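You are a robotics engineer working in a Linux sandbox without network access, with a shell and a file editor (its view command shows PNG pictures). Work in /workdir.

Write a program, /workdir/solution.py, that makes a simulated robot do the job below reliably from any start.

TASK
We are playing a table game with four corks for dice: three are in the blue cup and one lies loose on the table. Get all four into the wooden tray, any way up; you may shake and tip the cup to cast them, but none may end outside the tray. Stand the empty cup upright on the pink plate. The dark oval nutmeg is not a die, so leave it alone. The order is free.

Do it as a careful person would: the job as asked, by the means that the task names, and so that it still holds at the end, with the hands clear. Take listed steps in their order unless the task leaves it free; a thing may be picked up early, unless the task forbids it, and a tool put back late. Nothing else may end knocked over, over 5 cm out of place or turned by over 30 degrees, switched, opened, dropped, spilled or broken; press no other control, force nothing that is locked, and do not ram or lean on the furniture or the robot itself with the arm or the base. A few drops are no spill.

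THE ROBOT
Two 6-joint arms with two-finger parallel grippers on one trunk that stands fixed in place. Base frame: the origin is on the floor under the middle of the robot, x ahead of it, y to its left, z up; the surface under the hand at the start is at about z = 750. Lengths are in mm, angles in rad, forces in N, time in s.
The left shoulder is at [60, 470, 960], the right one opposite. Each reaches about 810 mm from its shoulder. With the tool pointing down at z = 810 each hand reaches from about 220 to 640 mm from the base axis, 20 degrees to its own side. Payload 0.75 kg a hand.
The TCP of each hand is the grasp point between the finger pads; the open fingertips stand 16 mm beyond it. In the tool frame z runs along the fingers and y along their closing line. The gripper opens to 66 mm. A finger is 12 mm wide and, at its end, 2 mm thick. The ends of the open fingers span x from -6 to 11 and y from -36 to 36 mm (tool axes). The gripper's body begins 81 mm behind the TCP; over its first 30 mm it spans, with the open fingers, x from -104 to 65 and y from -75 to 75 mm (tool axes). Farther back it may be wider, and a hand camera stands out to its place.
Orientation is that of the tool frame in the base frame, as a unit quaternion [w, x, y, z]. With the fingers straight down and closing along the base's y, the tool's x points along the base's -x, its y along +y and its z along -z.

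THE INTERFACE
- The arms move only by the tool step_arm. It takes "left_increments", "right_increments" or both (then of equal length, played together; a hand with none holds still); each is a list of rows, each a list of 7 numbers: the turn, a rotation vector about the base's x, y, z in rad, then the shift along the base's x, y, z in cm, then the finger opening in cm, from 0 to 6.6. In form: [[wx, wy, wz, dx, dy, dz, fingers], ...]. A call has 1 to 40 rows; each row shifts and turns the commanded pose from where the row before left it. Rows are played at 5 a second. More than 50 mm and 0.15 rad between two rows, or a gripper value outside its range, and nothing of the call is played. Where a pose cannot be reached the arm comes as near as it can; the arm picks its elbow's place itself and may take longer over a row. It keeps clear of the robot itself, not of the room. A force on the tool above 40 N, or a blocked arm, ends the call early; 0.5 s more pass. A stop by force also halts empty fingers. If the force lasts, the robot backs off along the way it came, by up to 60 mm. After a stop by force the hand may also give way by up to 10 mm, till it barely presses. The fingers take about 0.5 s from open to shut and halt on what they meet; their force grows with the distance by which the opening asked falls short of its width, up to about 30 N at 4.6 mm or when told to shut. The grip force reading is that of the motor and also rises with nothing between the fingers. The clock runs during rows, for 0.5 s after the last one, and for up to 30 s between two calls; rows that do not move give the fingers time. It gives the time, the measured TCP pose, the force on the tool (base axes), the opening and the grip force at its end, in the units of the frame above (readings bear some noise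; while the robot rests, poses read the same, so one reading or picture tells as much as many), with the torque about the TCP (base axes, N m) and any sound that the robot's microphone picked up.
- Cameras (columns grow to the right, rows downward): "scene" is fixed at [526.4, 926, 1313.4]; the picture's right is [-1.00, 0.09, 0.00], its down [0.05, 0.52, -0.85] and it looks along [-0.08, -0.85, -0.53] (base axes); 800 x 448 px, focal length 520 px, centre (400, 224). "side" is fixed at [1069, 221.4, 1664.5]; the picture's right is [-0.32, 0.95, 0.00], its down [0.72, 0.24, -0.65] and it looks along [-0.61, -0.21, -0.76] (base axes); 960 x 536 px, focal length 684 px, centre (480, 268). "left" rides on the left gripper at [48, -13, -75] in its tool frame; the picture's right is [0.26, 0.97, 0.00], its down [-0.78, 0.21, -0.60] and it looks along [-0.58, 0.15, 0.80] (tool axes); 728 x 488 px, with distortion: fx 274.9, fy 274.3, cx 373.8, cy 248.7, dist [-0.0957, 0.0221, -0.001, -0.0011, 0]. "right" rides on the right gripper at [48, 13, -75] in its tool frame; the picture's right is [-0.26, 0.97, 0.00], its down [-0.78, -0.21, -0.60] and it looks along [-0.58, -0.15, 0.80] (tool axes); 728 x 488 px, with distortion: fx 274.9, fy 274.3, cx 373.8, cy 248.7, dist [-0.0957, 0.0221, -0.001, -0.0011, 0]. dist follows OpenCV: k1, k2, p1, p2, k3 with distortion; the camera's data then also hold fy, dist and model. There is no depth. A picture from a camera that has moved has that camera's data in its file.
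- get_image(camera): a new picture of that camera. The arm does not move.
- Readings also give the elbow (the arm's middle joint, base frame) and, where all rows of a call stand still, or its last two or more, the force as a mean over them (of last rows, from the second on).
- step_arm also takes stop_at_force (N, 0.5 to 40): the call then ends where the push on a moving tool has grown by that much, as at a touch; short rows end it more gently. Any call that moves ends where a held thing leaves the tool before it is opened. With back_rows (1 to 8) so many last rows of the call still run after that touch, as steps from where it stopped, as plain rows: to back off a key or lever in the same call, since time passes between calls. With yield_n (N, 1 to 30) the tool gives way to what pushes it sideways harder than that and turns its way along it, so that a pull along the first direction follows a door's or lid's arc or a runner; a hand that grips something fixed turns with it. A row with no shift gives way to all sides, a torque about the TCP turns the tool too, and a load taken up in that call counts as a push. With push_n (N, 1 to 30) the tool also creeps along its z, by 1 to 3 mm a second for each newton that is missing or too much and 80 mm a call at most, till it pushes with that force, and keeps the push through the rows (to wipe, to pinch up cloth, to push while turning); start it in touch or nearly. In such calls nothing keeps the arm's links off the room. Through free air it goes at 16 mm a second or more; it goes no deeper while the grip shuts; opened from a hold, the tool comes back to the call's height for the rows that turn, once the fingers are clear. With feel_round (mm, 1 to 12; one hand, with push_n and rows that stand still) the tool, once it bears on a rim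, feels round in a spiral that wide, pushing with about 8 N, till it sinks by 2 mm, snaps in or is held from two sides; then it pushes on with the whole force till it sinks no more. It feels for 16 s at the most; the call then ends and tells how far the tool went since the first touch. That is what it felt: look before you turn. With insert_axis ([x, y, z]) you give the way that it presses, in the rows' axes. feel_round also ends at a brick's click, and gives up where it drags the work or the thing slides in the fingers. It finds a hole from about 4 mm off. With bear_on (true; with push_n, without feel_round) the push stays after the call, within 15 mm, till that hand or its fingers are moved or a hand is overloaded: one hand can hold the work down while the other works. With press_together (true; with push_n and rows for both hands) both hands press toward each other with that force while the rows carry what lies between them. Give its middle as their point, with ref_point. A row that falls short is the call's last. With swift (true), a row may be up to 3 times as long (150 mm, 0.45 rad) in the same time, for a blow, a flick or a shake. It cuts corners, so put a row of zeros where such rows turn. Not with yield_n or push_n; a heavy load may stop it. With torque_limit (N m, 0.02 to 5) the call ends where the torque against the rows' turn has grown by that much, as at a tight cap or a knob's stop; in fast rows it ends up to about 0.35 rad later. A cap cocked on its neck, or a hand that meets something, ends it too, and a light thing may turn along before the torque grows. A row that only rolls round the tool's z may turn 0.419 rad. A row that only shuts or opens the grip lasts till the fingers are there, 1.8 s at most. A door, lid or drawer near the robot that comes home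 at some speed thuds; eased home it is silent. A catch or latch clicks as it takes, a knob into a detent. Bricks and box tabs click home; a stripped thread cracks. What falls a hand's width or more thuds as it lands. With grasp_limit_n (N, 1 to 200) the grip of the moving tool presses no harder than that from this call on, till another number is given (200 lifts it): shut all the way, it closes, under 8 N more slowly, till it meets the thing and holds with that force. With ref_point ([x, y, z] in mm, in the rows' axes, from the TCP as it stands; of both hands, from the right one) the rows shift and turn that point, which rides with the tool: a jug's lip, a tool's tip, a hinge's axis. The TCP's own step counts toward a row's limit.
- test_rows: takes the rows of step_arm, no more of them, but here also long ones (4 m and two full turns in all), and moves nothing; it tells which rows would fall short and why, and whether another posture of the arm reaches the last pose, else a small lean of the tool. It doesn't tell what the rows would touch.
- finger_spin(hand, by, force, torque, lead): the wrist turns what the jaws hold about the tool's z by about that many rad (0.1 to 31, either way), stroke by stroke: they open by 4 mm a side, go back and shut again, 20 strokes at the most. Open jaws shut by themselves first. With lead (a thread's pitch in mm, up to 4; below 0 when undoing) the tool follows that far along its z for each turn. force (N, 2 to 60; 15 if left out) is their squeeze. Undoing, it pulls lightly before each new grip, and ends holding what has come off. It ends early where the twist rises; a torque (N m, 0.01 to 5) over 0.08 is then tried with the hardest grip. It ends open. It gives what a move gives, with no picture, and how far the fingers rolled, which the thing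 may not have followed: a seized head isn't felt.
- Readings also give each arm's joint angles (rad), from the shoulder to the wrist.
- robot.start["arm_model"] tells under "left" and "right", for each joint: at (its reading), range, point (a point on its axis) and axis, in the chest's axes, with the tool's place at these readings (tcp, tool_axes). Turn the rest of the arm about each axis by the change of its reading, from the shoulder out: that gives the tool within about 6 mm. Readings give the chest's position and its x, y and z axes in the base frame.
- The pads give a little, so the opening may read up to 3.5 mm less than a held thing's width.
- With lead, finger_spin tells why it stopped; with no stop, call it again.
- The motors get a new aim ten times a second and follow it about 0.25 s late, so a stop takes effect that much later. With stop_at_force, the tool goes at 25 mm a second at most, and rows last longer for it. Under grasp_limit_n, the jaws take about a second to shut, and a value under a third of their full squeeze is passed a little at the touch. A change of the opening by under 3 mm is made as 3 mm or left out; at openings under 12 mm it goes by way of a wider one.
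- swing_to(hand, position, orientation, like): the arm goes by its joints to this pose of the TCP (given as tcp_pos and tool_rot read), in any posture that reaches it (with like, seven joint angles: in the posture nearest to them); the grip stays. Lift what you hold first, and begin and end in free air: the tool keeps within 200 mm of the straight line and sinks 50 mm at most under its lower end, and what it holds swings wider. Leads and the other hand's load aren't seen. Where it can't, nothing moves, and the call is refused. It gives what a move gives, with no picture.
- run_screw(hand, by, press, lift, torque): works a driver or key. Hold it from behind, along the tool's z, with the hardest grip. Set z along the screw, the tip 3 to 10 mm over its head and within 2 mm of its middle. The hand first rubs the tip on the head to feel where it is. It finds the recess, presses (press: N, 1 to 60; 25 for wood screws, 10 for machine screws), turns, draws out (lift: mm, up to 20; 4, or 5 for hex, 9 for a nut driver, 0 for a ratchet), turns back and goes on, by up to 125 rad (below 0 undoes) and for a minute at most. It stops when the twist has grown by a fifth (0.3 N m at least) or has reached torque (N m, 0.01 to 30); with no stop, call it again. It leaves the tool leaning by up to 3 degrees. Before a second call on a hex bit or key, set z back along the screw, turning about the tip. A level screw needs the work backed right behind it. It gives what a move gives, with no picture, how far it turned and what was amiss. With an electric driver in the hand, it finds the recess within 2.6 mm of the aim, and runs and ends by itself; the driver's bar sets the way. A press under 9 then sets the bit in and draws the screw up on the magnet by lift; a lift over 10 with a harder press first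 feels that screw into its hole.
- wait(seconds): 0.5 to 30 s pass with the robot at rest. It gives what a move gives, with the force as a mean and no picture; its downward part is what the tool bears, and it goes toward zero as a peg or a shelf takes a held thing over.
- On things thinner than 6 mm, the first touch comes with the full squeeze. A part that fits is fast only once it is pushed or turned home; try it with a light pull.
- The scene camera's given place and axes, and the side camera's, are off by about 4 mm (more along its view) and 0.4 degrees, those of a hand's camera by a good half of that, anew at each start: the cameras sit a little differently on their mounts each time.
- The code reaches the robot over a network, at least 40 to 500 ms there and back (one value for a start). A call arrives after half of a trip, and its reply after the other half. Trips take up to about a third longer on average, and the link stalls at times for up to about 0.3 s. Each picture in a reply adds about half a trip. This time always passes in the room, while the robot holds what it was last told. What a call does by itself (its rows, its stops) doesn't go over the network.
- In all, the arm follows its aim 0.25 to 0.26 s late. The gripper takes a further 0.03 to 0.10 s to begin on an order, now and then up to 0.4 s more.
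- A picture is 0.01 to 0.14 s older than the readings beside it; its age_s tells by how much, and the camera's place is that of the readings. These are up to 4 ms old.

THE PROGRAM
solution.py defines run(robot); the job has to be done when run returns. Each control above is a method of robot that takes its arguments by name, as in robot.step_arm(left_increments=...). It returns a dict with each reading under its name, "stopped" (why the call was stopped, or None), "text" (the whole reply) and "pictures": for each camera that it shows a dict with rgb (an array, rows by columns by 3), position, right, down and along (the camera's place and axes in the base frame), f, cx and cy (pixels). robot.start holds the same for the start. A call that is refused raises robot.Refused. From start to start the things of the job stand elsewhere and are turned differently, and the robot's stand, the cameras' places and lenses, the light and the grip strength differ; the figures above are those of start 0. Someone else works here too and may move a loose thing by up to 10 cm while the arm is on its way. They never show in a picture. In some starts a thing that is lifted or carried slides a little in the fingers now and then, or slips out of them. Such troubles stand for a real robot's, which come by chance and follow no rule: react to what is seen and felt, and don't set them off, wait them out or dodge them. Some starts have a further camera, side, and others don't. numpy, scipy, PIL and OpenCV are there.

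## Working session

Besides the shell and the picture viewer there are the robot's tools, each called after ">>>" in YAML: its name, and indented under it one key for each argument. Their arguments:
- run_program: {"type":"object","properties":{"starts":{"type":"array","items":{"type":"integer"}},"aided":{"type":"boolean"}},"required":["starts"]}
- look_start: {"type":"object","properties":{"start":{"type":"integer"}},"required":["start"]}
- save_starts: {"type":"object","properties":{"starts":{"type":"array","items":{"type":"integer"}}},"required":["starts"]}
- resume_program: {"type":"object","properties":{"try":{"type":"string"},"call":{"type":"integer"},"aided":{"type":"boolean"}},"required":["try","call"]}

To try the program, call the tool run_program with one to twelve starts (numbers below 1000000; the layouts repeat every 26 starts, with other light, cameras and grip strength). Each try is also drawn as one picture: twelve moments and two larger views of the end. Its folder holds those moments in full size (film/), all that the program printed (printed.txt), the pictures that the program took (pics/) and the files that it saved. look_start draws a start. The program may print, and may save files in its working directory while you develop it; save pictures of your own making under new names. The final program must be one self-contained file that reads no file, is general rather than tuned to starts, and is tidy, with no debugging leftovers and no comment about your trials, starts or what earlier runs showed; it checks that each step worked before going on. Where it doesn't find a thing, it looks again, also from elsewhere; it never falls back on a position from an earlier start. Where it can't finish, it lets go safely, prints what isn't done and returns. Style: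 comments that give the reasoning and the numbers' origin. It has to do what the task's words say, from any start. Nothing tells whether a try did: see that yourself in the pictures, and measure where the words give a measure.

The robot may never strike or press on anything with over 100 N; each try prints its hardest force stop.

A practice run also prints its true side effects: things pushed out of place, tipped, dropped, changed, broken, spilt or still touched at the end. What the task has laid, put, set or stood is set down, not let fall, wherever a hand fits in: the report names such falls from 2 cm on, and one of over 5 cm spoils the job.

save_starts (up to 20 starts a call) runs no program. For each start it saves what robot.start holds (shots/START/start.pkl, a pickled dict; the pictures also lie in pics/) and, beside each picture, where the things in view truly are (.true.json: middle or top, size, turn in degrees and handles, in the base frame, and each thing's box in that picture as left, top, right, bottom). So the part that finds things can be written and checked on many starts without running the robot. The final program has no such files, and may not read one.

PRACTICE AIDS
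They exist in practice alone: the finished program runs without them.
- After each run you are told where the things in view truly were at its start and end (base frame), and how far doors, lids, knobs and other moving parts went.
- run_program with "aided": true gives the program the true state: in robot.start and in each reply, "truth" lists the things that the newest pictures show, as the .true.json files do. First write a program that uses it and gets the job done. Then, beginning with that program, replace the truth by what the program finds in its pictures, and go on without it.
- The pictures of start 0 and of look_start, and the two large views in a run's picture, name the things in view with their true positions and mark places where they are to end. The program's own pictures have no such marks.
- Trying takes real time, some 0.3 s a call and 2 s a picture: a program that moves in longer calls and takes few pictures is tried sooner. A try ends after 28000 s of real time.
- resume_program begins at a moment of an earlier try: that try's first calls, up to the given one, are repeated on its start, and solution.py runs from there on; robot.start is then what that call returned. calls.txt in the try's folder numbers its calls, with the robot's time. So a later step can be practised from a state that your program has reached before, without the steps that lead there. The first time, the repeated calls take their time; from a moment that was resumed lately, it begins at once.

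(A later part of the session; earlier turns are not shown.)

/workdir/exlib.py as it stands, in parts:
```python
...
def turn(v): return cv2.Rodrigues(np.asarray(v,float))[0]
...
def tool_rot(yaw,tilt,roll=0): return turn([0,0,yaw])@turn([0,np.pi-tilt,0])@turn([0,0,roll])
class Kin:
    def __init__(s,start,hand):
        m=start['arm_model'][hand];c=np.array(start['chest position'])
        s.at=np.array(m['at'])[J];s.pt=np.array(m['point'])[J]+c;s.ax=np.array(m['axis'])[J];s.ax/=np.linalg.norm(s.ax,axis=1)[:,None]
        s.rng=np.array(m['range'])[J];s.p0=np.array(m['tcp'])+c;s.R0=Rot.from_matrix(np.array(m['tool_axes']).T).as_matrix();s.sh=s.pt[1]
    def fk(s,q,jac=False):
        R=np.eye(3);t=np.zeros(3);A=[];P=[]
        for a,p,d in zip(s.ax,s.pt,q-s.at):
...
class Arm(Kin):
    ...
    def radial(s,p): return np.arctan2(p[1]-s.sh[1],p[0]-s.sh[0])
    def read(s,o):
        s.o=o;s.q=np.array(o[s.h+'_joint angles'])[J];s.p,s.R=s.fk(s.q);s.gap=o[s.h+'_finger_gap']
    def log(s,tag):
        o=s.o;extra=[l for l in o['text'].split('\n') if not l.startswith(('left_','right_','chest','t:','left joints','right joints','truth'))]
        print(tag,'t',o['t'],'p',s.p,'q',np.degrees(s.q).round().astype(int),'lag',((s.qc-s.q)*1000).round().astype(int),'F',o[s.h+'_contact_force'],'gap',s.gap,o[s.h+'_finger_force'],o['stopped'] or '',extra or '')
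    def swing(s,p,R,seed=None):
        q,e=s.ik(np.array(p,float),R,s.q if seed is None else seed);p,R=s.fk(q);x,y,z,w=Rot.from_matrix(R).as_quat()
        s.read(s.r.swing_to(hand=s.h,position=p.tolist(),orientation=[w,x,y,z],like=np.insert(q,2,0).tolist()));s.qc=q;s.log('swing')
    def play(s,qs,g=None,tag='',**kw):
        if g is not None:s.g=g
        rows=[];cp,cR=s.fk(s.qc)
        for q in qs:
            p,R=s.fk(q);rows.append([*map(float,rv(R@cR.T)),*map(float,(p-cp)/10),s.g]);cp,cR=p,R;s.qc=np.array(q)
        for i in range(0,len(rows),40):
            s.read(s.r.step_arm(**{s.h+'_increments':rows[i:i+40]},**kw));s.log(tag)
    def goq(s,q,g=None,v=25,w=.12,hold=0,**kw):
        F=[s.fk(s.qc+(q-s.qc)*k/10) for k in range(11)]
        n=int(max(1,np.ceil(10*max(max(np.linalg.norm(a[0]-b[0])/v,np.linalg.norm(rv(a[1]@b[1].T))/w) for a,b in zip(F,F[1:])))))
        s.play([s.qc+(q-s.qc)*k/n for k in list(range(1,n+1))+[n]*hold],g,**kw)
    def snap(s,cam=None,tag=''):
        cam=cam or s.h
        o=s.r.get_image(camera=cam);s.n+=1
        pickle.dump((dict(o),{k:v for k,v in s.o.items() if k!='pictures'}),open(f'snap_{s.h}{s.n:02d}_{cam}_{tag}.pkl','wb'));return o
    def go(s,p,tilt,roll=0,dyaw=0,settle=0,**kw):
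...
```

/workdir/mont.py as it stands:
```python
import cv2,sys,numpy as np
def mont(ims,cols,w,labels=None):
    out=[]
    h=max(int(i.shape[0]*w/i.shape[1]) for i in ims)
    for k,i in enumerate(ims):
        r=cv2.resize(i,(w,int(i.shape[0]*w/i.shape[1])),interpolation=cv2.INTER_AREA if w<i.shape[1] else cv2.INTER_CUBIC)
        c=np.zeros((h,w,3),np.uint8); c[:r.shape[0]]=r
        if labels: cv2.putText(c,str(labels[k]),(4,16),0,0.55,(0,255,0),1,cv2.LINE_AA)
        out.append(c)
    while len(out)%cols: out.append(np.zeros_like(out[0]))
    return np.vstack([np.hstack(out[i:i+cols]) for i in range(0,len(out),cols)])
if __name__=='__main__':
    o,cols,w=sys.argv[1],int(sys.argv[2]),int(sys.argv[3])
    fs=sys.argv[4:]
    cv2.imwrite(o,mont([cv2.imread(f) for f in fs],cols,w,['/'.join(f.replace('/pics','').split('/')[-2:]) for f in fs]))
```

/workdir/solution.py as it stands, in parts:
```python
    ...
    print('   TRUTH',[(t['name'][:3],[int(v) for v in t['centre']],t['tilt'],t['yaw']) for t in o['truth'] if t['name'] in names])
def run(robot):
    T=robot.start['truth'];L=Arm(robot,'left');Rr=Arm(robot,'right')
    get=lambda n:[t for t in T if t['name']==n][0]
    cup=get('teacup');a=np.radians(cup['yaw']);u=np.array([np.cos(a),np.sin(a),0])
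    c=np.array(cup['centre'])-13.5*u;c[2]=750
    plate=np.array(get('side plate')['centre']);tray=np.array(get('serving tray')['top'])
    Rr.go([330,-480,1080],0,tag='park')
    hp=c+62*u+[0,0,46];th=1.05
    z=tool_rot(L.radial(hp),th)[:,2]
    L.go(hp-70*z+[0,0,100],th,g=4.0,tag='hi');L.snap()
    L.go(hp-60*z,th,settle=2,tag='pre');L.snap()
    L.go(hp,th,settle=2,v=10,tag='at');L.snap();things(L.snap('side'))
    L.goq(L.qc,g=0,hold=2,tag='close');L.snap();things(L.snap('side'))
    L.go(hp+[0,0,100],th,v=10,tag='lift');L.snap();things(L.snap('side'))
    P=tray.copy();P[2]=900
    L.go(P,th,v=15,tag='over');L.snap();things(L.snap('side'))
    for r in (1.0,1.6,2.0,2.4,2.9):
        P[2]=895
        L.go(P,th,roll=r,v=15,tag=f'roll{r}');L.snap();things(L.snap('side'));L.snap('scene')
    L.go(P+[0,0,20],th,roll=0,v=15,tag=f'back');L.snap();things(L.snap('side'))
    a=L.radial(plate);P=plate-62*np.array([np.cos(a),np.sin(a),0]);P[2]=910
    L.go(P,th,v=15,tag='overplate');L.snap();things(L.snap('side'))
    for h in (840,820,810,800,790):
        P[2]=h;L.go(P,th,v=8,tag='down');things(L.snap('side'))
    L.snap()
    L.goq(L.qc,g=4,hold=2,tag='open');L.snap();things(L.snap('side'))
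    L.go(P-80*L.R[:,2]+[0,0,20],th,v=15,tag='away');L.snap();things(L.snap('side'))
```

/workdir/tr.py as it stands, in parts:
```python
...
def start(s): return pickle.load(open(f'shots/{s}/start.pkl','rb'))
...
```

```bash
cd /workdir && d=$(ls -d runs/* | tail -1); echo $d; cat $d/printed.txt
```

```text
runs/005_start0
park t 4.6 p [ 330.  -480.1 1090.7] q [ -3 -18 103   1  93  -1] lag [  9 -23  23 -16 -15  11] F [11.3, 0.3, 7.3] gap 66.1 0.1  
hi t 7.6 p [345.6 124.1 938.9] q [ 50   1 128  14   1  -6] lag [  41  -41  185 -246 -374  109] F [9.9, -11.1, -3.8] gap 39.9 0.1  ["left hand out of reach, approached as far as the arm can: row 11 (row 11: the arm can't take that pose from this posture; short by 10.0 mm and 0.105 rad)"]
pre t 9.3 p [345.6 123.6 939.4] q [ 50   1 129  14   1  -7] lag [  39  393  176 -250 -755  116] F [9.1, -9.1, -1.1] gap 39.9 0.1  ["left hand out of reach, approached as far as the arm can: row 1 (row 1: the arm can't take that pose from this posture; short by 21.0 mm and 0.0 rad)"]
  settle t 11.4 p [293.5 171.2 892.7] q [ 51   2 152  -2 -35   9] lag [  60  766  -53   40 -874 -165] F [2.7, -2.3, 8.3] gap 39.9 0.0  
  settle t 13.6 p [285.3 170.  796.3] q [ 52  28 150  -1 -58   9] lag [  60  687 -259   23 -593 -153] F [-3.7, 3.3, 13.1] gap 39.9 0.1  
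at t 19.0 p [375.7  81.5 898.5] q [ 51  14 119   0  -3   8] lag [  31  333  110    7 -649 -142] F [-1.0, 1.0, -11.3] gap 39.9 0.1  
  settle t 20.8 p [337.  117.5 857.3] q [ 52  19 138  -1 -39   8] lag [  45  594  -95    9 -665 -144] F [2.3, -2.5, 5.9] gap 39.9 0.1  
  settle t 22.5 p [331.7 113.9 774. ] q [ 52  36 134  -1 -50   8] lag [  48  560 -239   17 -491 -149] F [-4.5, 6.3, 10.4] gap 39.9 0.1  
   TRUTH [('cor', [332, -24, 764], 0, -30.0), ('cor', [403, 35, 824], 0, 45.0), ('cor', [403, 35, 796], 0, 45.0), ('cor', [403, 35, 768], 0, 45.0), ('tea', [394, 45, 783], 0, 135.0)]
close t 25.3 p [330.8 112.1 773.7] q [ 53  36 134  -1 -50   9] lag [  43  557 -236   14 -489 -151] F [-3.9, 6.6, 6.2] gap 0.0 23.8  
   TRUTH [('cor', [332, -24, 764], 0, -30.0), ('cor', [403, 35, 824], 0, 45.0), ('cor', [403, 35, 796], 0, 45.0), ('cor', [403, 35, 768], 0, 45.0), ('tea', [394, 45, 783], 0, 135.0)]
lift t 33.5 p [ 382.5   77.9 1017.6] q [ 51   3 110   0  16   8] lag [  30  178  295    7 -676 -146] F [-0.2, -0.6, -10.6] gap 0.0 23.5  
   TRUTH [('cor', [332, -24, 764], 0, -30.0), ('cor', [403, 35, 824], 0, 45.0), ('cor', [403, 35, 796], 0, 45.0), ('cor', [403, 35, 768], 0, 45.0), ('tea', [394, 45, 783], 0, 135.0)]
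over t 40.6 p [ 693.1  200.  1020.3] q [23 38 54 -1 36 10] lag [   7   28  442   34 -646 -180] F [-25.2, 11.6, -6.0] gap 0.0 22.9  
   TRUTH [('cor', [332, -24, 764], 0, -30.0), ('cor', [403, 35, 824], 0, 45.0), ('cor', [403, 35, 796], 0, 45.0), ('cor', [403, 35, 768], 0, 45.0), ('tea', [394, 45, 783], 0, 135.0)]
roll1.0 t 44.7 p [693.  199.6 987.4] q [ 26  39  62 -22  28 -28] lag [ -34   31  333  413 -515 -552] F [22.2, -11.1, 1.0] gap 0.0 23.9  
   TRUTH [('cor', [332, -24, 764], 0, -30.0), ('cor', [403, 35, 824], 0, 45.0), ('cor', [403, 35, 796], 0, 45.0), ('cor', [403, 35, 768], 0, 45.0), ('tea', [394, 45, 783], 0, 135.0)]
roll1.6 t 48.5 p [694.1 202.1 984.1] q [ 26  37  67 -36  20 -48] lag [ -42   52  232  660 -376 -806] F [22.6, -12.7, -2.0] gap 0.0 23.5  
   TRUTH [('cor', [332, -24, 764], 0, -30.0), ('cor', [403, 35, 824], 0, 45.0), ('cor', [403, 35, 796], 0, 45.0), ('cor', [403, 35, 768], 0, 45.0), ('tea', [394, 45, 783], 0, 135.0)]
roll2.0 t 52.1 p [693.3 200.9 983.6] q [ 26  37  71 -44  14 -62] lag [ -35   66  171  799 -273 -957] F [19.3, -12.7, -5.7] gap 0.0 22.9  
   TRUTH [('cor', [332, -24, 764], 0, -30.0), ('cor', [403, 35, 824], 0, 45.0), ('cor', [403, 35, 796], 0, 45.0), ('cor', [403, 35, 768], 0, 45.0), ('tea', [394, 45, 783], 0, 135.0)]
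roll2.4 t 55.7 p [694.1 202.1 982.7] q [ 25  36  73 -48   8 -81] lag [  -16    73   130   859  -176 -1008] F [16.4, -11.5, -7.2] gap 0.0 23.4  
   TRUTH [('cor', [332, -24, 764], 0, -30.0), ('cor', [403, 35, 824], 0, 45.0), ('cor', [403, 35, 796], 0, 45.0), ('cor', [403, 35, 768], 0, 45.0), ('tea', [394, 45, 783], 0, 135.0)]
roll2.9 t 59.4 p [693.1 200.7 983.4] q [  23   36   75  -23    3 -135] lag [   7   80  102  414  -82 -559] F [15.6, -11.8, -6.6] gap 0.0 23.5  
   TRUTH [('cor', [332, -24, 764], 0, -30.0), ('cor', [403, 35, 824], 0, 45.0), ('cor', [403, 35, 796], 0, 45.0), ('cor', [403, 35, 768], 0, 45.0), ('tea', [394, 45, 783], 0, 135.0)]
back t 67.0 p [ 688.   198.7 1028.9] q [24 38 53 -2 39 10] lag [   6   12  471   35 -663 -169] F [-24.7, 10.4, -6.5] gap 0.0 23.5  
   TRUTH [('cor', [332, -24, 764], 0, -30.0), ('cor', [403, 35, 824], 0, 45.0), ('cor', [403, 35, 796], 0, 45.0), ('cor', [403, 35, 768], 0, 45.0), ('tea', [394, 45, 783], 0, 135.0)]
overplate t 74.4 p [442.7 -86.7 998.9] q [56 37 59 -1 36  9] lag [  21   16  401   23 -632 -167] F [7.8, -11.2, -3.5] gap 0.0 23.3  
   TRUTH [('cor', [332, -24, 764], 0, -30.0), ('cor', [403, 35, 824], 0, 45.0), ('cor', [403, 35, 796], 0, 45.0), ('cor', [403, 35, 768], 0, 45.0), ('tea', [394, 45, 783], 0, 135.0)]
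down t 78.3 p [439.4 -85.2 958.9] q [56 37 68 -1 24 10] lag [  19  152  255   23 -579 -167] F [3.5, -4.1, 5.6] gap 0.0 23.1  
   TRUTH [('cor', [332, -24, 764], 0, -30.0), ('cor', [403, 35, 824], 0, 45.0), ('cor', [403, 35, 796], 0, 45.0), ('cor', [403, 35, 768], 0, 45.0), ('tea', [394, 45, 783], 0, 135.0)]
down t 80.4 p [440.5 -84.5 939.4] q [56 38 70 -1 21 10] lag [  21  175  217   26 -561 -169] F [2.5, -3.2, 6.6] gap 0.0 23.6  
   TRUTH [('cor', [332, -24, 764], 0, -30.0), ('cor', [403, 35, 824], 0, 45.0), ('cor', [403, 35, 796], 0, 45.0), ('cor', [403, 35, 768], 0, 45.0), ('tea', [394, 45, 783], 0, 135.0)]
down t 82.3 p [440.8 -84.9 930.7] q [56 39 70 -2 20 10] lag [  21  186  201   28 -555 -169] F [1.9, -3.4, 6.3] gap 0.0 23.9  
   TRUTH [('cor', [332, -24, 764], 0, -30.0), ('cor', [403, 35, 824], 0, 45.0), ('cor', [403, 35, 796], 0, 45.0), ('cor', [403, 35, 768], 0, 45.0), ('tea', [394, 45, 783], 0, 135.0)]
down t 84.2 p [441.3 -85.2 919.9] q [56 40 71 -2 18 10] lag [  21  193  186   35 -547 -177] F [3.2, -2.9, 6.1] gap 0.0 23.6  
   TRUTH [('cor', [332, -24, 764], 0, -30.0), ('cor', [403, 35, 824], 0, 45.0), ('cor', [403, 35, 796], 0, 45.0), ('cor', [403, 35, 768], 0, 45.0), ('tea', [394, 45, 783], 0, 135.0)]
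down t 86.1 p [440.7 -84.5 910.2] q [56 40 72 -2 17 10] lag [  21  207  162   35 -537 -177] F [2.5, -2.4, 6.7] gap 0.0 23.2  
   TRUTH [('cor', [332, -24, 764], 0, -30.0), ('cor', [403, 35, 824], 0, 45.0), ('cor', [403, 35, 796], 0, 45.0), ('cor', [403, 35, 768], 0, 45.0), ('tea', [394, 45, 783], 0, 135.0)]
open t 89.0 p [440.5 -84.1 907. ] q [56 41 72 -2 17 10] lag [  21  203  160   37 -535 -177] F [-4.0, 4.9, 5.0] gap 39.9 0.0  
   TRUTH [('cor', [332, -24, 764], 0, -30.0), ('cor', [403, 35, 824], 0, 45.0), ('cor', [403, 35, 796], 0, 45.0), ('cor', [403, 35, 768], 0, 45.0), ('tea', [394, 45, 783], 0, 135.0)]
away t 92.6 p [410.1 -37.5 978.7] q [56 25 85 -2 19 10] lag [  26  131  271   31 -605 -176] F [12.2, -16.4, -2.3] gap 39.9 0.1  
   TRUTH [('cor', [332, -24, 764], 0, -30.0), ('cor', [403, 35, 824], 0, 45.0), ('cor', [403, 35, 796], 0, 45.0), ('cor', [403, 35, 768], 0, 45.0), ('tea', [394, 45, 783], 0, 135.0)]
```

```bash
cd /workdir && python3 - <<'E'
s=open('exlib.py').read()
s=s.replace("c=np.array(start['chest position'])","c=np.round(start['chest position'])")
s=s.replace("s.sh=s.pt[1]\n","""s.sh=s.pt[1]
        z=s.ax[5]*np.sign(s.ax[5]@s.R0[:,2]);s.R0=turn(np.cross(s.R0[:,2],z))@s.R0;s.p0=s.pt[4]+z*((s.p0-s.pt[4])@z)
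""")
s=s.replace("**kw));s.log(tag)","**kw));s.log(tag)\n            if 'out of reach' in s.o['text'] or s.o['stopped']: raise RuntimeError('short')")
open('exlib.py','w').write(s)
r=open('solution.py').read();r=r[r.index('def run(robot)'):]
r=r.replace("L.go(hp-70*z+[0,0,100],th,g=4.0,tag='hi')","L.swing(hp-70*z+[0,0,100],tool_rot(L.radial(hp),th),np.array([.9,0,2.2,0,-.4,0]));L.g=4.0")
open('solution.py','w').write(s+r+"    print('.'*2000)\n")
E
```

```text
(no output)
```

>>> run_program:
  starts: [0]
  aided: true

```text
start 0: the program ran to its end; ended at 84 s after 62 calls; force stops 0; side effects: none; picture: runs/006_start0/film.png
truly, at the start (base frame, mm): cork middle [332.0, -24.0, 764.0], turned -30.0 degrees; serving tray top [673.0, 198.0, 759.0], turned 46.0 degrees; cork middle [403.0, 35.0, 824.0], turned 45.0 degrees; cork middle [403.0, 35.0, 796.0], turned 45.0 degrees; cork middle [403.0, 35.0, 768.0], turned 45.0 degrees; teacup middle [394.0, 45.0, 783.0], turned 135.0 degrees; side plate middle [459.0, -138.0, 758.0], turned -32.0 degrees; nutmeg middle [391.0, -317.0, 758.0], turned 45.0 degrees; wooden tray middle [673.0, 198.0, 781.0], turned 46.0 degrees
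truly, at the end (base frame, mm): cork middle [332.0, -24.0, 764.0], turned -30.0 degrees; serving tray top [673.0, 198.0, 759.0], turned 46.0 degrees; cork middle [616.0, 160.0, 769.0], turned 80.0 degrees; cork middle [659.0, 159.0, 773.0], turned -121.0 degrees; cork middle [688.0, 137.0, 769.0], turned 51.0 degrees; teacup middle [459.0, -143.0, 790.0], turned 122.0 degrees; side plate middle [459.0, -138.0, 758.0], turned -32.0 degrees; nutmeg middle [391.0, -317.0, 758.0], turned 45.0 degrees; wooden tray middle [673.0, 198.0, 781.0], turned 46.0 degrees
[332, -24, 764], 0, -30.0), ('cor', [616, 160, 769], 86, 80.0), ('cor', [659, 159, 773], 180, -121.0), ('cor', [688, 137, 769], 86, 51.0), ('tea', [459, -143, 790], 0, 122.0)]
away t 82.6 p [386.4 -28.9 845.7] q [ 57  36 102   1 -17  -1] lag [  0 -49   9 -17 -14  16] F [11.1, -13.2, -8.7] gap 40.2 0.0  
   TRUTH [('cor', [332, -24, 764], 0, -30.0), ('cor', [616, 160, 769], 86, 80.0), ('cor', [659, 159, 773], 180, -121.0), ('cor', [688, 137, 769], 86, 51.0), ('tea', [459, -143, 790], 0, 122.0)]
....................................................................................................................................................................................................................................................................................................................................................................................................................................................................................................................................................................................................................................................................................................................................................................................................................................................................................................................................................................................................................................................................................................................................................................................................................................................................................................................................................................................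............................................................................................................................................................................................................................................................................................................................................................................................................................................................................................................................................................................................................................................................................................
```

```bash
cd /workdir && d=$(ls -d runs/* | tail -1); echo $d; grep -v '^\.\.\.' $d/printed.txt | sed "s/('cor', \[332, -24, 764\], 0, -30.0), //; s/[',]//g"
```

```text
runs/006_start0
park t 4.6 p [ 330.  -480.4 1091.1] q [ -3 -18 103   1  93  -1] lag [ 11 -21  23 -17 -13  11] F [11.3 0.3 7.4] gap 66.1 0.1  
swing t 7.8 p [322.3 128.1 916.8] q [ 52   3 138  -1 -19   1] lag [  1 -31   6   9 -15 -10] F [9.7 -9.7 -7.0] gap 66.1 0.1  
pre t 10.3 p [328.4 119.  828.2] q [ 53  23 138   0 -41   0] lag [ -1   5  -8  -7 -21   2] F [-4.4 8.0 8.4] gap 39.9 0.1  
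  settle t 11.5 p [329.1 117.7 827.4] q [ 53  24 138   0 -43   0] lag [ -4   1  -1  -5 -13   2] F [-2.8 1.5 7.9] gap 39.9 0.0  
  settle t 12.6 p [329.5 119.  826.4] q [ 52  24 138   0 -43   0] lag [-3 -5  3  3 -2  2] F [2.3 -4.7 1.7] gap 39.9 0.1  
at t 15.5 p [359.6  79.2 796.8] q [ 53  33 126   0 -40   0] lag [  1   0 -14  -5   1   2] F [-5.9 9.2 7.0] gap 39.9 0.1  
   TRUTH [(cor [403 35 824] 0 45.0) (cor [403 35 796] 0 45.0) (cor [403 35 768] 0 45.0) (tea [394 45 783] 0 135.0)]
close t 18.3 p [360.4  78.3 796.3] q [ 52  34 126   0 -40   0] lag [ 3 -3 -9  2 -1  1] F [-7.1 8.0 7.0] gap 5.6 29.7  
   TRUTH [(cor [402 41 821] 40 34.0) (cor [391 27 800] 40 34.0) (cor [387 20 769] 4 40.0) (tea [380 33 784] 4 123.0)]
lift t 22.8 p [358.4  80.8 892.8] q [ 53  15 127   1 -22  -1] lag [  1 -40   2  -9 -13   8] F [9.1 -10.2 -12.8] gap 5.2 30.1  
   TRUTH [(cor [403 48 917] 43 36.0) (cor [392 32 897] 43 36.0) (cor [388 23 867] 3 43.0) (tea [381 38 881] 3 126.0)]
over t 29.9 p [671.1 199.3 893.8] q [24 40 81 -2  0  1] lag [ -2  -7 -18  44  -3 -41] F [-19.2 8.8 1.6] gap 5.2 30.3  
   TRUTH [(cor [728 193 919] 42 65.0) (cor [726 175 899] 42 65.0) (cor [727 165 868] 3 71.0) (tea [714 174 883] 3 155.0)]
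roll1.0 t 33.9 p [673.  197.2 892.1] q [ 24  41  80 -19  -1 -39] lag [   4   -9   -8  331  -11 -321] F [-7.7 5.4 4.9] gap 5.2 30.0  
   TRUTH [(cor [678 134 875] 41 -87.0) (cor [701 143 859] 41 -34.0) (tea [706 160 876] 50 127.0)]
roll1.6 t 37.8 p [671.4 198.3 887.7] q [ 24  41  81 -12  -1 -80] lag [   4  -48    0  200   -9 -197] F [16.6 -10.0 -8.0] gap 5.2 29.5  
   TRUTH [(tea [699 161 864] 77 118.0)]
roll2.0 t 41.3 p [671.7 198.1 889.4] q [  24   41   81  -11   -1 -104] lag [   4  -46  -16  187   -7 -183] F [1.1 1.5 -6.6] gap 5.2 30.5  
   TRUTH [(tea [698 163 862] 93 116.0)]
roll2.4 t 44.7 p [671.5 196.8 891.2] q [  24   41   81  -10   -1 -127] lag [   2  -44  -15  178   -7 -180] F [-1.1 2.7 -7.5] gap 5.2 30.3  
   TRUTH [(tea [698 167 860] 106 121.0)]
roll2.9 t 48.5 p [673.7 198.5 894.5] q [  24   41   80  -12   -1 -155] lag [   0  -42  -11  201   -5 -203] F [-0.4 1.2 -7.7] gap 5.2 30.1  
   TRUTH [(cor [616 160 769] 86 80.0) (cor [659 159 773] 180 -121.0) (cor [688 137 769] 86 51.0) (tea [701 174 860] 116 142.0)]
back t 56.3 p [673.1 196.9 905.5] q [ 24  40  80  45   1 -45] lag [   6  -58  -11 -788    9  791] F [8.0 -3.9 -10.8] gap 5.2 29.6  
   TRUTH [(cor [616 160 769] 86 80.0) (cor [659 159 773] 180 -121.0) (cor [688 137 769] 86 51.0) (tea [713 172 893] 4 154.0)]
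overplate t 63.6 p [423.4 -85.7 898.7] q [ 57  39  82  13   1 -13] lag [   2  -56    6 -229  -18  226] F [6.4 -8.1 -8.8] gap 5.2 30.1  
   TRUTH [(cor [616 160 769] 86 80.0) (cor [659 159 773] 180 -121.0) (cor [688 137 769] 86 51.0) (tea [446 -129 886] 3 122.0)]
down t 68.0 p [425.3 -83.9 832.2] q [57 47 83  0 -8 -1] lag [ -1 -14   3  -5 -12   8] F [0.2 -2.5 5.0] gap 5.2 30.1  
   TRUTH [(cor [616 160 769] 86 80.0) (cor [659 159 773] 180 -121.0) (cor [688 137 769] 86 51.0) (tea [445 -129 819] 3 122.0)]
down t 69.9 p [424.6 -85.  814.2] q [ 57  49  82   2 -10  -1] lag [  2 -11  -9 -28 -21  23] F [-9.1 15.0 5.2] gap 5.2 29.8  
   TRUTH [(cor [616 160 769] 86 80.0) (cor [659 159 773] 180 -121.0) (cor [688 137 769] 86 51.0) (tea [444 -130 800] 3 122.0)]
down t 71.8 p [425.  -84.4 803.8] q [ 57  50  82  -1 -11   0] lag [ -1 -11  -9   9 -22  -8] F [-10.9 14.5 5.8] gap 5.2 30.3  
   TRUTH [(cor [616 160 769] 86 80.0) (cor [659 159 773] 180 -121.0) (cor [688 137 769] 86 51.0) (tea [445 -130 790] 3 121.0)]
down t 73.8 p [426.6 -87.7 802.2] q [ 57  51  81   1 -12  -1] lag [  3  -4  -3 -12 -13  11] F [-7.4 11.3 8.6] gap 5.2 29.9  
   TRUTH [(cor [616 160 769] 86 80.0) (cor [659 159 773] 180 -121.0) (cor [688 137 769] 86 51.0) (tea [446 -133 790] 4 122.0)]
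down t 76.0 p [426.8 -86.7 791.8] q [ 57  52  81   0 -14   0] lag [-1 -3  7  2 -6  1] F [-1.6 2.1 8.0] gap 5.6 30.6  
   TRUTH [(cor [616 160 769] 86 80.0) (cor [659 159 773] 180 -121.0) (cor [688 137 769] 86 51.0) (tea [445 -130 790] 18 122.0)]
open t 78.9 p [425.7 -84.8 785.9] q [ 57  53  81   0 -14   0] lag [ -1 -10   5   0  -9   4] F [-1.7 0.0 4.2] gap 40.2 0.1  
   TRUTH [(cor [616 160 769] 86 80.0) (cor [659 159 773] 180 -121.0) (cor [688 137 769] 86 51.0) (tea [459 -143 790] 0 122.0)]
away t 82.6 p [386.4 -28.9 845.7] q [ 57  36 102   1 -17  -1] lag [  0 -49   9 -17 -14  16] F [11.1 -13.2 -8.7] gap 40.2 0.0  
   TRUTH [(cor [616 160 769] 86 80.0) (cor [659 159 773] 180 -121.0) (cor [688 137 769] 86 51.0) (tea [459 -143 790] 0 122.0)]
```

```bash
cd /workdir && d=runs/006_start0/pics; python3 mont.py v/a.jpg 4 480 $(ls $d/*_left.png | sed -n '3,14p') $(ls $d/*_scene.png | sed -n '4,6p')  $(ls $d/*_side.png | sed -n '3p')
```

```text
(no output)
```

View /workdir/v/a.jpg

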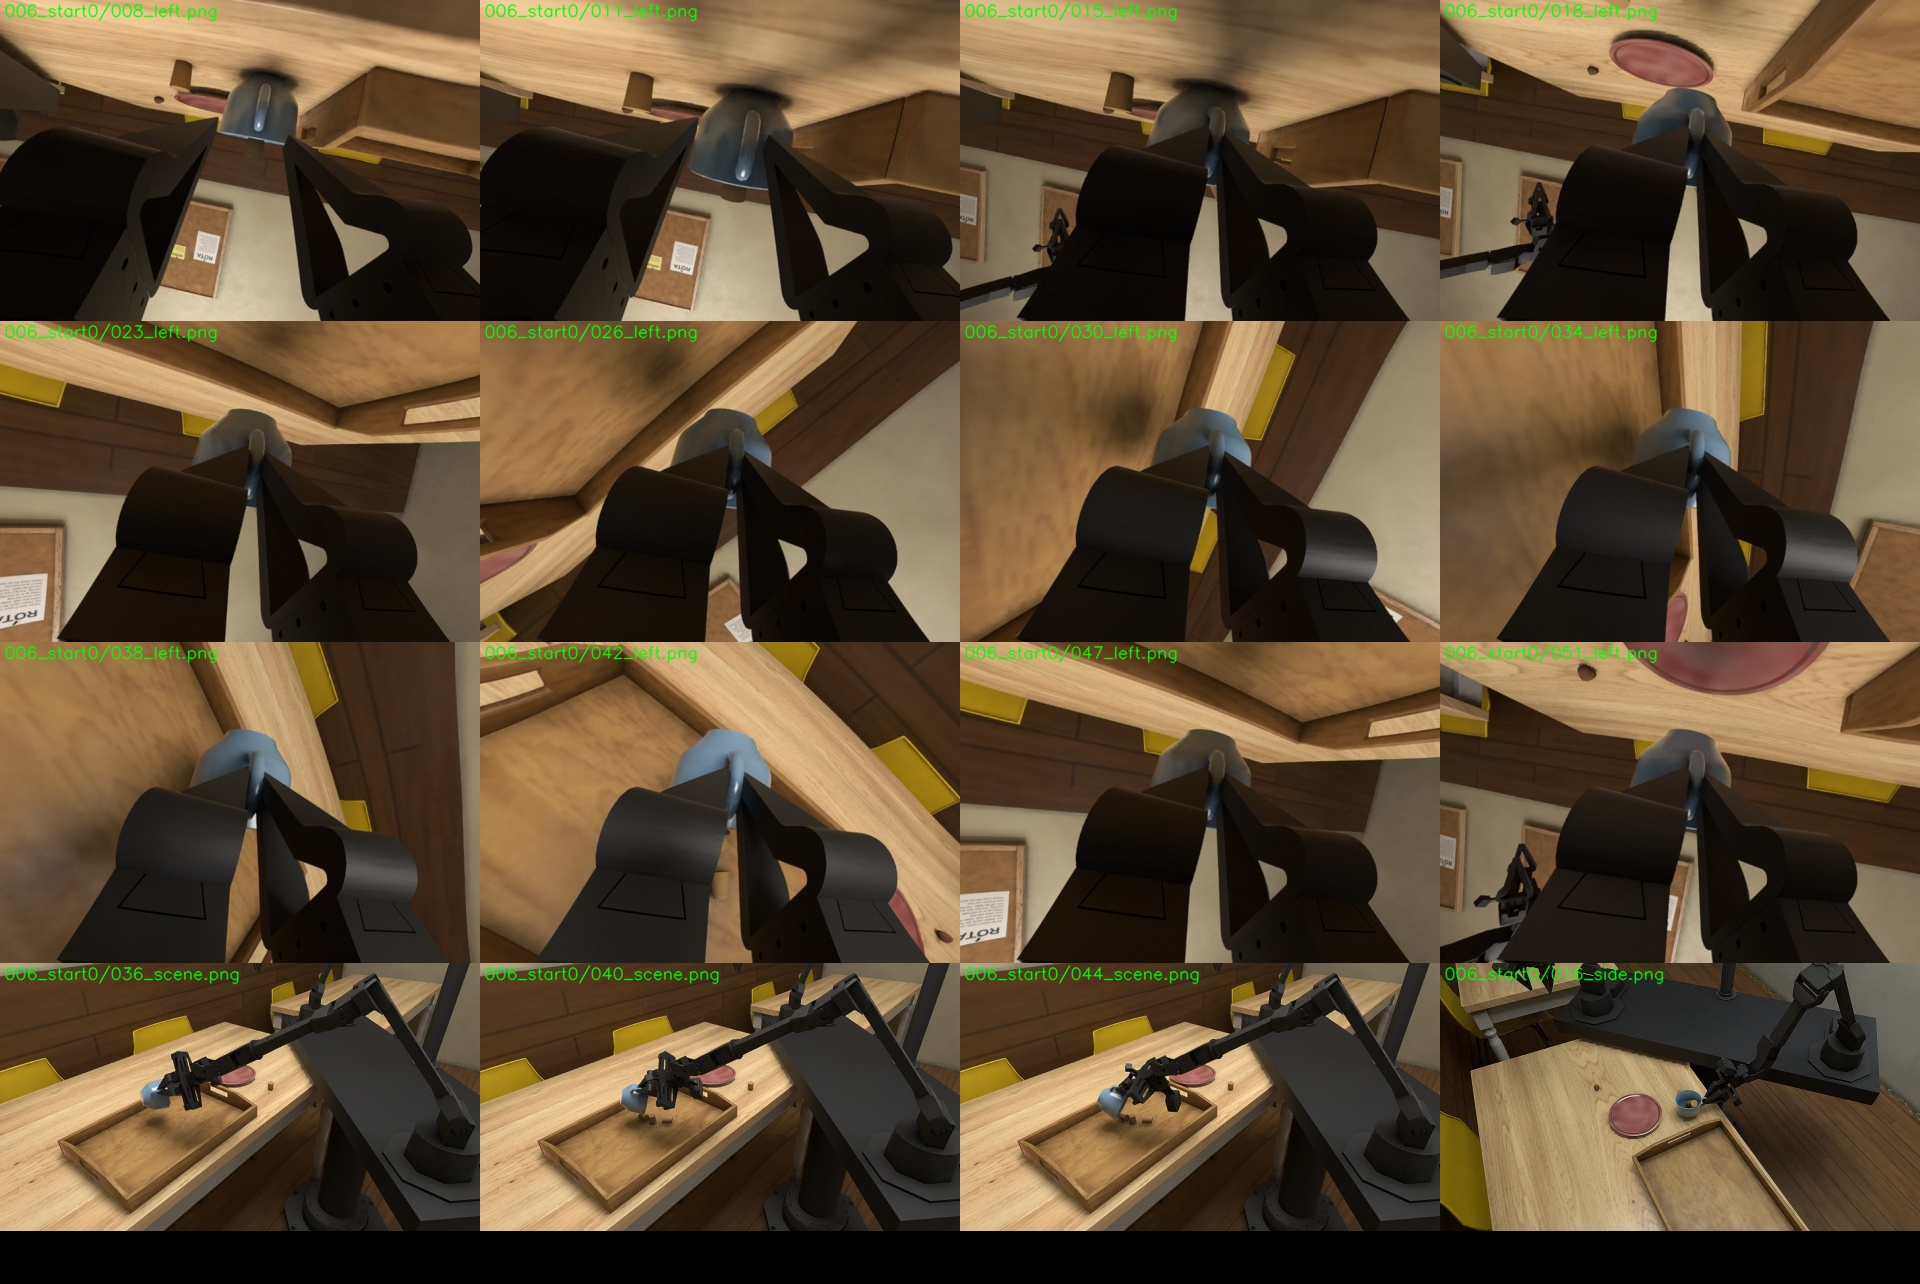

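```bash
cd /workdir && cat exlib.py > solution.py; cat >> solution.py <<'E'
import builtins
def print(*a):
    with open('log.txt','a') as f: builtins.print(*a,file=f)
def run(robot):
    T={}
    def upd(o):
        for t in o['truth']:
            n=t['name']
            if n=='cork' and t['centre'][2]>766: continue
            T[n]=t
    upd(robot.start)
    L=Arm(robot,'left');Rr=Arm(robot,'right')
    def cupc():
        cup=T['teacup'];a=np.radians(cup['yaw']);u=np.array([np.cos(a),np.sin(a),0]);c=np.array(cup['centre'])-13.5*u;c[2]=750;return c,u
    def pol(A,a,r,z): return np.array([A.sh[0]+r*np.cos(a),A.sh[1]+r*np.sin(a),z])
    def sw(A,p,th,seed=None): A.swing(p,tool_rot(A.radial(p),th),seed)
    c,u=cupc()
    sw(Rr,pol(Rr,.75,330,1080),.3);upd(Rr.snap(tag='over'))
    Rr.go(pol(Rr,0,270,1080),0,tag='park')
    sw(L,pol(L,L.radial(c),380,1080),.5);upd(L.snap(tag='over'));upd(L.snap('scene'))
    L.goq(L.qc,g=0);upd(L.snap(tag='overshut'))
    tray=np.array(T['serving tray']['top'])
    L.go(pol(L,L.radial(tray),420,1080),.45);upd(L.snap(tag='tray'))
    L.go(pol(L,L.radial(tray),560,860),.4,g=2.2);upd(L.snap(tag='traylow'))
    L.go(L.p+[0,0,120],.4,g=5)
    for h in (130,60):
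        k=cupc()[0]+[0,0,76];z=tool_rot(L.radial(k),.4)[:,2]
        L.go(k-h*z,.4,g=5);upd(L.snap(tag=f'top{h}'))
    L.go(L.p+[0,0,60],.4)
    for h in (170,90):
        k=np.array(T['cork']['centre']);z=tool_rot(L.radial(k),.45)[:,2]
        L.go(k-h*z,.45);upd(L.snap(tag=f'cork{h}'))
    L.go(L.p+[0,0,90],.45)
    c,u=cupc();hp=c+62*u+[0,0,46];th=1.05;z=tool_rot(L.radial(hp),th)[:,2]
    sw(L,hp-100*z+[0,0,60],th,np.array([.9,0,2.2,0,-.4,0]));upd(L.snap(tag='h0'))
    c,u=cupc();hp=c+62*u+[0,0,46]
    L.go(hp-80*z+[0,0,20],th);upd(L.snap(tag='h1'))
    L.go(hp-45*z,th);upd(L.snap(tag='h2'))
    L.go(hp-45*z+[0,0,130],1.2);upd(L.snap(tag='h3'))
    pl=np.array(T['side plate']['centre']);a=L.radial(pl);r=np.linalg.norm((pl-L.sh)[:2])
    L.go(pol(L,a,r-130,940),1.3);upd(L.snap(tag='plate'));upd(L.snap('scene'))
E
```

```text
(no output)
```

>>> run_program:
  starts: [1,2,3,5,7,10,14,17,18,21,22,24]
  aided: true

```text
start 1: the program ran to its end; ended at 39 s after 34 calls; force stops 0; side effects: none; picture: runs/007_start1/film.png
truly, at the start (base frame, mm): cork middle [345.0, -37.0, 764.0], turned -175.0 degrees; serving tray top [709.0, 175.0, 759.0], turned -128.0 degrees; cork middle [438.0, 0.0, 824.0], turned 45.0 degrees; cork middle [438.0, 0.0, 796.0], turned 45.0 degrees; cork middle [438.0, 0.0, 768.0], turned 45.0 degrees; teacup middle [429.0, 9.0, 783.0], turned 135.0 degrees; side plate middle [494.0, -161.0, 758.0], turned -47.0 degrees; nutmeg middle [427.0, -352.0, 758.0], turned 45.0 degrees; wooden tray middle [709.0, 175.0, 781.0], turned -128.0 degrees
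truly, at the end (base frame, mm): cork middle [345.0, -37.0, 764.0], turned -175.0 degrees; serving tray top [709.0, 175.0, 759.0], turned -128.0 degrees; cork middle [438.0, 0.0, 824.0], turned 45.0 degrees; cork middle [438.0, 0.0, 796.0], turned 45.0 degrees; teacup middle [429.0, 9.0, 783.0], turned 135.0 degrees; side plate middle [494.0, -161.0, 758.0], turned -47.0 degrees; nutmeg middle [427.0, -352.0, 758.0], turned 45.0 degrees; wooden tray middle [709.0, 175.0, 781.0], turned -128.0 degrees

start 2: the program ran to its end; ended at 50 s after 34 calls; force stops 0; side effects: none; picture: runs/007_start2/film.png
truly, at the start (base frame, mm): cork middle [334.0, -4.0, 764.0], turned -31.0 degrees; serving tray top [733.0, 235.0, 759.0], turned -137.0 degrees; cork middle [474.0, 35.0, 824.0], turned 45.0 degrees; cork middle [474.0, 35.0, 796.0], turned 45.0 degrees; teacup middle [464.0, 45.0, 783.0], turned 135.0 degrees; side plate middle [578.0, -98.0, 758.0], turned -137.0 degrees; nutmeg middle [462.0, -317.0, 758.0], turned 45.0 degrees
truly, at the end (base frame, mm): cork middle [334.0, -4.0, 764.0], turned -31.0 degrees; serving tray top [733.0, 235.0, 759.0], turned -137.0 degrees; cork middle [474.0, 35.0, 824.0], turned 45.0 degrees; cork middle [474.0, 35.0, 796.0], turned 45.0 degrees; teacup middle [464.0, 45.0, 783.0], turned 135.0 degrees; side plate middle [578.0, -98.0, 758.0], turned -137.0 degrees; nutmeg middle [462.0, -317.0, 758.0], turned 45.0 degrees; wooden tray middle [733.0, 235.0, 781.0], turned -137.0 degrees

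start 3: the program ran to its end; ended at 36 s after 34 calls; force stops 0; side effects: none; picture: runs/007_start3/film.png
truly, at the start (base frame, mm): cork middle [303.0, -76.0, 764.0], turned -56.0 degrees; serving tray top [730.0, 250.0, 759.0], turned 57.0 degrees; cork middle [474.0, 35.0, 824.0], turned 45.0 degrees; cork middle [474.0, 35.0, 796.0], turned 45.0 degrees; cork middle [474.0, 35.0, 768.0], turned 45.0 degrees; teacup middle [464.0, 45.0, 783.0], turned 135.0 degrees; side plate middle [467.0, -165.0, 758.0], turned 41.0 degrees; nutmeg middle [462.0, -317.0, 758.0], turned 45.0 degrees
truly, at the end (base frame, mm): cork middle [303.0, -76.0, 764.0], turned -56.0 degrees; serving tray top [730.0, 250.0, 759.0], turned 57.0 degrees; cork middle [474.0, 35.0, 824.0], turned 45.0 degrees; cork middle [474.0, 35.0, 796.0], turned 45.0 degrees; teacup middle [464.0, 45.0, 783.0], turned 135.0 degrees; side plate middle [467.0, -165.0, 758.0], turned 41.0 degrees; nutmeg middle [462.0, -317.0, 758.0], turned 45.0 degrees

start 5: the program ran to its end; ended at 38 s after 34 calls; force stops 0; side effects: none; picture: runs/007_start5/film.png
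truly, at the start (base frame, mm): cork middle [300.0, -85.0, 764.0], turned -150.0 degrees; serving tray top [701.0, 289.0, 759.0], turned -139.0 degrees; cork middle [403.0, 35.0, 824.0], turned 45.0 degrees; cork middle [403.0, 35.0, 796.0], turned 45.0 degrees; cork middle [403.0, 35.0, 768.0], turned 45.0 degrees; teacup middle [394.0, 45.0, 783.0], turned 135.0 degrees; side plate middle [455.0, -149.0, 758.0], turned -45.0 degrees; nutmeg middle [391.0, -317.0, 758.0], turned 45.0 degrees
truly, at the end (base frame, mm): cork middle [300.0, -85.0, 764.0], turned -150.0 degrees; serving tray top [701.0, 289.0, 759.0], turned -139.0 degrees; cork middle [403.0, 35.0, 824.0], turned 45.0 degrees; cork middle [403.0, 35.0, 796.0], turned 45.0 degrees; cork middle [403.0, 35.0, 768.0], turned 45.0 degrees; teacup middle [394.0, 45.0, 783.0], turned 135.0 degrees; side plate middle [455.0, -149.0, 758.0], turned -45.0 degrees; nutmeg middle [391.0, -317.0, 758.0], turned 45.0 degrees

start 7: the program ran to its end; ended at 44 s after 34 calls; force stops 0; side effects: none; picture: runs/007_start7/film.png
truly, at the start (base frame, mm): cork middle [247.0, -73.0, 764.0], turned 100.0 degrees; serving tray top [692.0, 185.0, 759.0], turned 59.0 degrees; cork middle [403.0, -35.0, 824.0], turned 45.0 degrees; cork middle [403.0, -35.0, 796.0], turned 45.0 degrees; cork middle [403.0, -35.0, 768.0], turned 45.0 degrees; teacup middle [394.0, -26.0, 783.0], turned 135.0 degrees; side plate middle [459.0, -186.0, 758.0], turned 129.0 degrees; nutmeg middle [391.0, -388.0, 758.0], turned 45.0 degrees
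truly, at the end (base frame, mm): cork middle [247.0, -73.0, 764.0], turned 100.0 degrees; serving tray top [692.0, 185.0, 759.0], turned 59.0 degrees; cork middle [403.0, -35.0, 824.0], turned 45.0 degrees; cork middle [403.0, -35.0, 796.0], turned 45.0 degrees; teacup middle [394.0, -26.0, 783.0], turned 135.0 degrees; side plate middle [459.0, -186.0, 758.0], turned 129.0 degrees; nutmeg middle [391.0, -388.0, 758.0], turned 45.0 degrees; wooden tray middle [692.0, 185.0, 781.0], turned 59.0 degrees

start 10: the program ran to its end; ended at 37 s after 34 calls; force stops 0; side effects: none; picture: runs/007_start10/film.png
truly, at the start (base frame, mm): cork middle [307.0, -108.0, 764.0], turned 46.0 degrees; serving tray top [644.0, 257.0, 759.0], turned 44.0 degrees; cork middle [403.0, 35.0, 824.0], turned 45.0 degrees; cork middle [403.0, 35.0, 796.0], turned 45.0 degrees; cork middle [403.0, 35.0, 768.0], turned 45.0 degrees; teacup middle [394.0, 45.0, 783.0], turned 135.0 degrees; side plate middle [508.0, -117.0, 758.0], turned -137.0 degrees; nutmeg middle [391.0, -317.0, 758.0], turned 45.0 degrees
truly, at the end (base frame, mm): cork middle [307.0, -108.0, 764.0], turned 46.0 degrees; serving tray top [644.0, 257.0, 759.0], turned 44.0 degrees; cork middle [403.0, 35.0, 824.0], turned 45.0 degrees; cork middle [403.0, 35.0, 796.0], turned 45.0 degrees; teacup middle [394.0, 45.0, 783.0], turned 135.0 degrees; side plate middle [508.0, -117.0, 758.0], turned -137.0 degrees; nutmeg middle [391.0, -317.0, 758.0], turned 45.0 degrees; wooden tray middle [644.0, 257.0, 781.0], turned 44.0 degrees

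start 14: the program ran to its end; ended at 44 s after 34 calls; force stops 0; side effects: none; picture: runs/007_start14/film.png
truly, at the start (base frame, mm): cork middle [316.0, -111.0, 764.0], turned 133.0 degrees; serving tray top [687.0, 178.0, 759.0], turned 55.0 degrees; cork middle [403.0, -35.0, 824.0], turned 45.0 degrees; cork middle [403.0, -35.0, 796.0], turned 45.0 degrees; cork middle [403.0, -35.0, 768.0], turned 45.0 degrees; teacup middle [394.0, -26.0, 783.0], turned 135.0 degrees; side plate middle [467.0, -156.0, 758.0], turned 45.0 degrees; nutmeg middle [391.0, -388.0, 758.0], turned 45.0 degrees; wooden tray middle [687.0, 178.0, 781.0], turned 55.0 degrees
truly, at the end (base frame, mm): cork middle [316.0, -111.0, 764.0], turned 133.0 degrees; serving tray top [687.0, 178.0, 759.0], turned 55.0 degrees; cork middle [403.0, -35.0, 824.0], turned 45.0 degrees; cork middle [403.0, -35.0, 796.0], turned 45.0 degrees; cork middle [403.0, -35.0, 768.0], turned 45.0 degrees; teacup middle [394.0, -26.0, 783.0], turned 135.0 degrees; side plate middle [467.0, -156.0, 758.0], turned 45.0 degrees; nutmeg middle [391.0, -388.0, 758.0], turned 45.0 degrees; wooden tray middle [687.0, 178.0, 781.0], turned 55.0 degrees

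start 17: the program ran to its end; ended at 34 s after 34 calls; force stops 0; side effects: none; picture: runs/007_start17/film.png
truly, at the start (base frame, mm): cork middle [368.0, -58.0, 764.0], turned 67.0 degrees; serving tray top [693.0, 170.0, 759.0], turned 45.0 degrees; cork middle [438.0, 0.0, 824.0], turned 45.0 degrees; cork middle [438.0, 0.0, 796.0], turned 45.0 degrees; cork middle [438.0, 0.0, 768.0], turned 45.0 degrees; teacup middle [429.0, 9.0, 783.0], turned 135.0 degrees; side plate middle [482.0, -178.0, 758.0], turned -51.0 degrees; nutmeg middle [427.0, -352.0, 758.0], turned 45.0 degrees
truly, at the end (base frame, mm): cork middle [368.0, -58.0, 764.0], turned 67.0 degrees; serving tray top [693.0, 170.0, 759.0], turned 45.0 degrees; cork middle [438.0, 0.0, 824.0], turned 45.0 degrees; cork middle [438.0, 0.0, 796.0], turned 45.0 degrees; teacup middle [429.0, 9.0, 783.0], turned 135.0 degrees; side plate middle [482.0, -178.0, 758.0], turned -51.0 degrees; nutmeg middle [427.0, -352.0, 758.0], turned 45.0 degrees; wooden tray middle [693.0, 170.0, 781.0], turned 45.0 degrees

start 18: the program ran to its end; ended at 53 s after 34 calls; force stops 0; side effects: none; picture: runs/007_start18/film.png
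truly, at the start (base frame, mm): cork middle [381.0, -128.0, 764.0], turned 107.0 degrees; serving tray top [663.0, 168.0, 759.0], turned 37.0 degrees; cork middle [403.0, -35.0, 824.0], turned 45.0 degrees; cork middle [403.0, -35.0, 796.0], turned 45.0 degrees; cork middle [403.0, -35.0, 768.0], turned 45.0 degrees; teacup middle [394.0, -26.0, 783.0], turned 135.0 degrees; side plate middle [454.0, -226.0, 758.0], turned 144.0 degrees; nutmeg middle [391.0, -388.0, 758.0], turned 45.0 degrees; wooden tray middle [663.0, 168.0, 781.0], turned 37.0 degrees
truly, at the end (base frame, mm): cork middle [381.0, -128.0, 764.0], turned 107.0 degrees; serving tray top [663.0, 168.0, 759.0], turned 37.0 degrees; cork middle [403.0, -35.0, 824.0], turned 45.0 degrees; cork middle [403.0, -35.0, 796.0], turned 45.0 degrees; teacup middle [394.0, -26.0, 783.0], turned 135.0 degrees; side plate middle [454.0, -226.0, 758.0], turned 144.0 degrees; nutmeg middle [391.0, -388.0, 758.0], turned 45.0 degrees; wooden tray middle [663.0, 168.0, 781.0], turned 37.0 degrees

start 21: the program ran to its end; ended at 37 s after 34 calls; force stops 0; side effects: none; picture: runs/007_start21/film.png
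truly, at the start (base frame, mm): cork middle [416.0, 117.0, 764.0], turned 146.0 degrees; serving tray top [728.0, 205.0, 759.0], turned 45.0 degrees; cork middle [474.0, 35.0, 824.0], turned 45.0 degrees; cork middle [474.0, 35.0, 796.0], turned 45.0 degrees; cork middle [474.0, 35.0, 768.0], turned 45.0 degrees; teacup middle [464.0, 45.0, 783.0], turned 135.0 degrees; side plate middle [525.0, -135.0, 758.0], turned 136.0 degrees; nutmeg middle [462.0, -317.0, 758.0], turned 45.0 degrees
truly, at the end (base frame, mm): cork middle [416.0, 117.0, 764.0], turned 146.0 degrees; serving tray top [728.0, 205.0, 759.0], turned 45.0 degrees; cork middle [474.0, 35.0, 824.0], turned 45.0 degrees; cork middle [474.0, 35.0, 796.0], turned 45.0 degrees; cork middle [474.0, 35.0, 768.0], turned 45.0 degrees; teacup middle [464.0, 45.0, 783.0], turned 135.0 degrees; side plate middle [525.0, -135.0, 758.0], turned 136.0 degrees; nutmeg middle [462.0, -317.0, 758.0], turned 45.0 degrees; wooden tray middle [728.0, 205.0, 781.0], turned 45.0 degrees

start 22: the program ran to its end; ended at 39 s after 34 calls; force stops 0; side effects: none; picture: runs/007_start22/film.png
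truly, at the start (base frame, mm): cork middle [317.0, -35.0, 764.0], turned -171.0 degrees; serving tray top [699.0, 303.0, 759.0], turned 51.0 degrees; cork middle [403.0, 35.0, 824.0], turned 45.0 degrees; cork middle [403.0, 35.0, 796.0], turned 45.0 degrees; cork middle [403.0, 35.0, 768.0], turned 45.0 degrees; teacup middle [394.0, 45.0, 783.0], turned 135.0 degrees; side plate middle [444.0, -144.0, 758.0], turned -56.0 degrees; nutmeg middle [391.0, -317.0, 758.0], turned 45.0 degrees
truly, at the end (base frame, mm): cork middle [317.0, -35.0, 764.0], turned -171.0 degrees; serving tray top [699.0, 303.0, 759.0], turned 51.0 degrees; cork middle [403.0, 35.0, 824.0], turned 45.0 degrees; cork middle [403.0, 35.0, 796.0], turned 45.0 degrees; cork middle [403.0, 35.0, 768.0], turned 45.0 degrees; teacup middle [394.0, 45.0, 783.0], turned 135.0 degrees; side plate middle [444.0, -144.0, 758.0], turned -56.0 degrees; nutmeg middle [391.0, -317.0, 758.0], turned 45.0 degrees

start 24: the program ran to its end; ended at 44 s after 34 calls; force stops 0; side effects: none; picture: runs/007_start24/film.png
truly, at the start (base frame, mm): cork middle [327.0, -32.0, 764.0], turned 157.0 degrees; serving tray top [750.0, 216.0, 759.0], turned 38.0 degrees; cork middle [474.0, 35.0, 824.0], turned 45.0 degrees; cork middle [474.0, 35.0, 796.0], turned 45.0 degrees; cork middle [474.0, 35.0, 768.0], turned 45.0 degrees; teacup middle [464.0, 45.0, 783.0], turned 135.0 degrees; side plate middle [568.0, -108.0, 758.0], turned 145.0 degrees; nutmeg middle [462.0, -317.0, 758.0], turned 45.0 degrees
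truly, at the end (base frame, mm): cork middle [327.0, -32.0, 764.0], turned 157.0 degrees; serving tray top [750.0, 216.0, 759.0], turned 38.0 degrees; cork middle [474.0, 35.0, 824.0], turned 45.0 degrees; cork middle [474.0, 35.0, 796.0], turned 45.0 degrees; cork middle [474.0, 35.0, 768.0], turned 45.0 degrees; teacup middle [464.0, 45.0, 783.0], turned 135.0 degrees; side plate middle [568.0, -108.0, 758.0], turned 145.0 degrees; nutmeg middle [462.0, -317.0, 758.0], turned 45.0 degrees; wooden tray middle [750.0, 216.0, 781.0], turned 38.0 degrees
```

```bash
cd /workdir && d=runs/007_start17/pics; python3 mont.py v/a.jpg 4 480 $(ls $d/*.png | grep -v '/000_')
```

```text
(no output)
```

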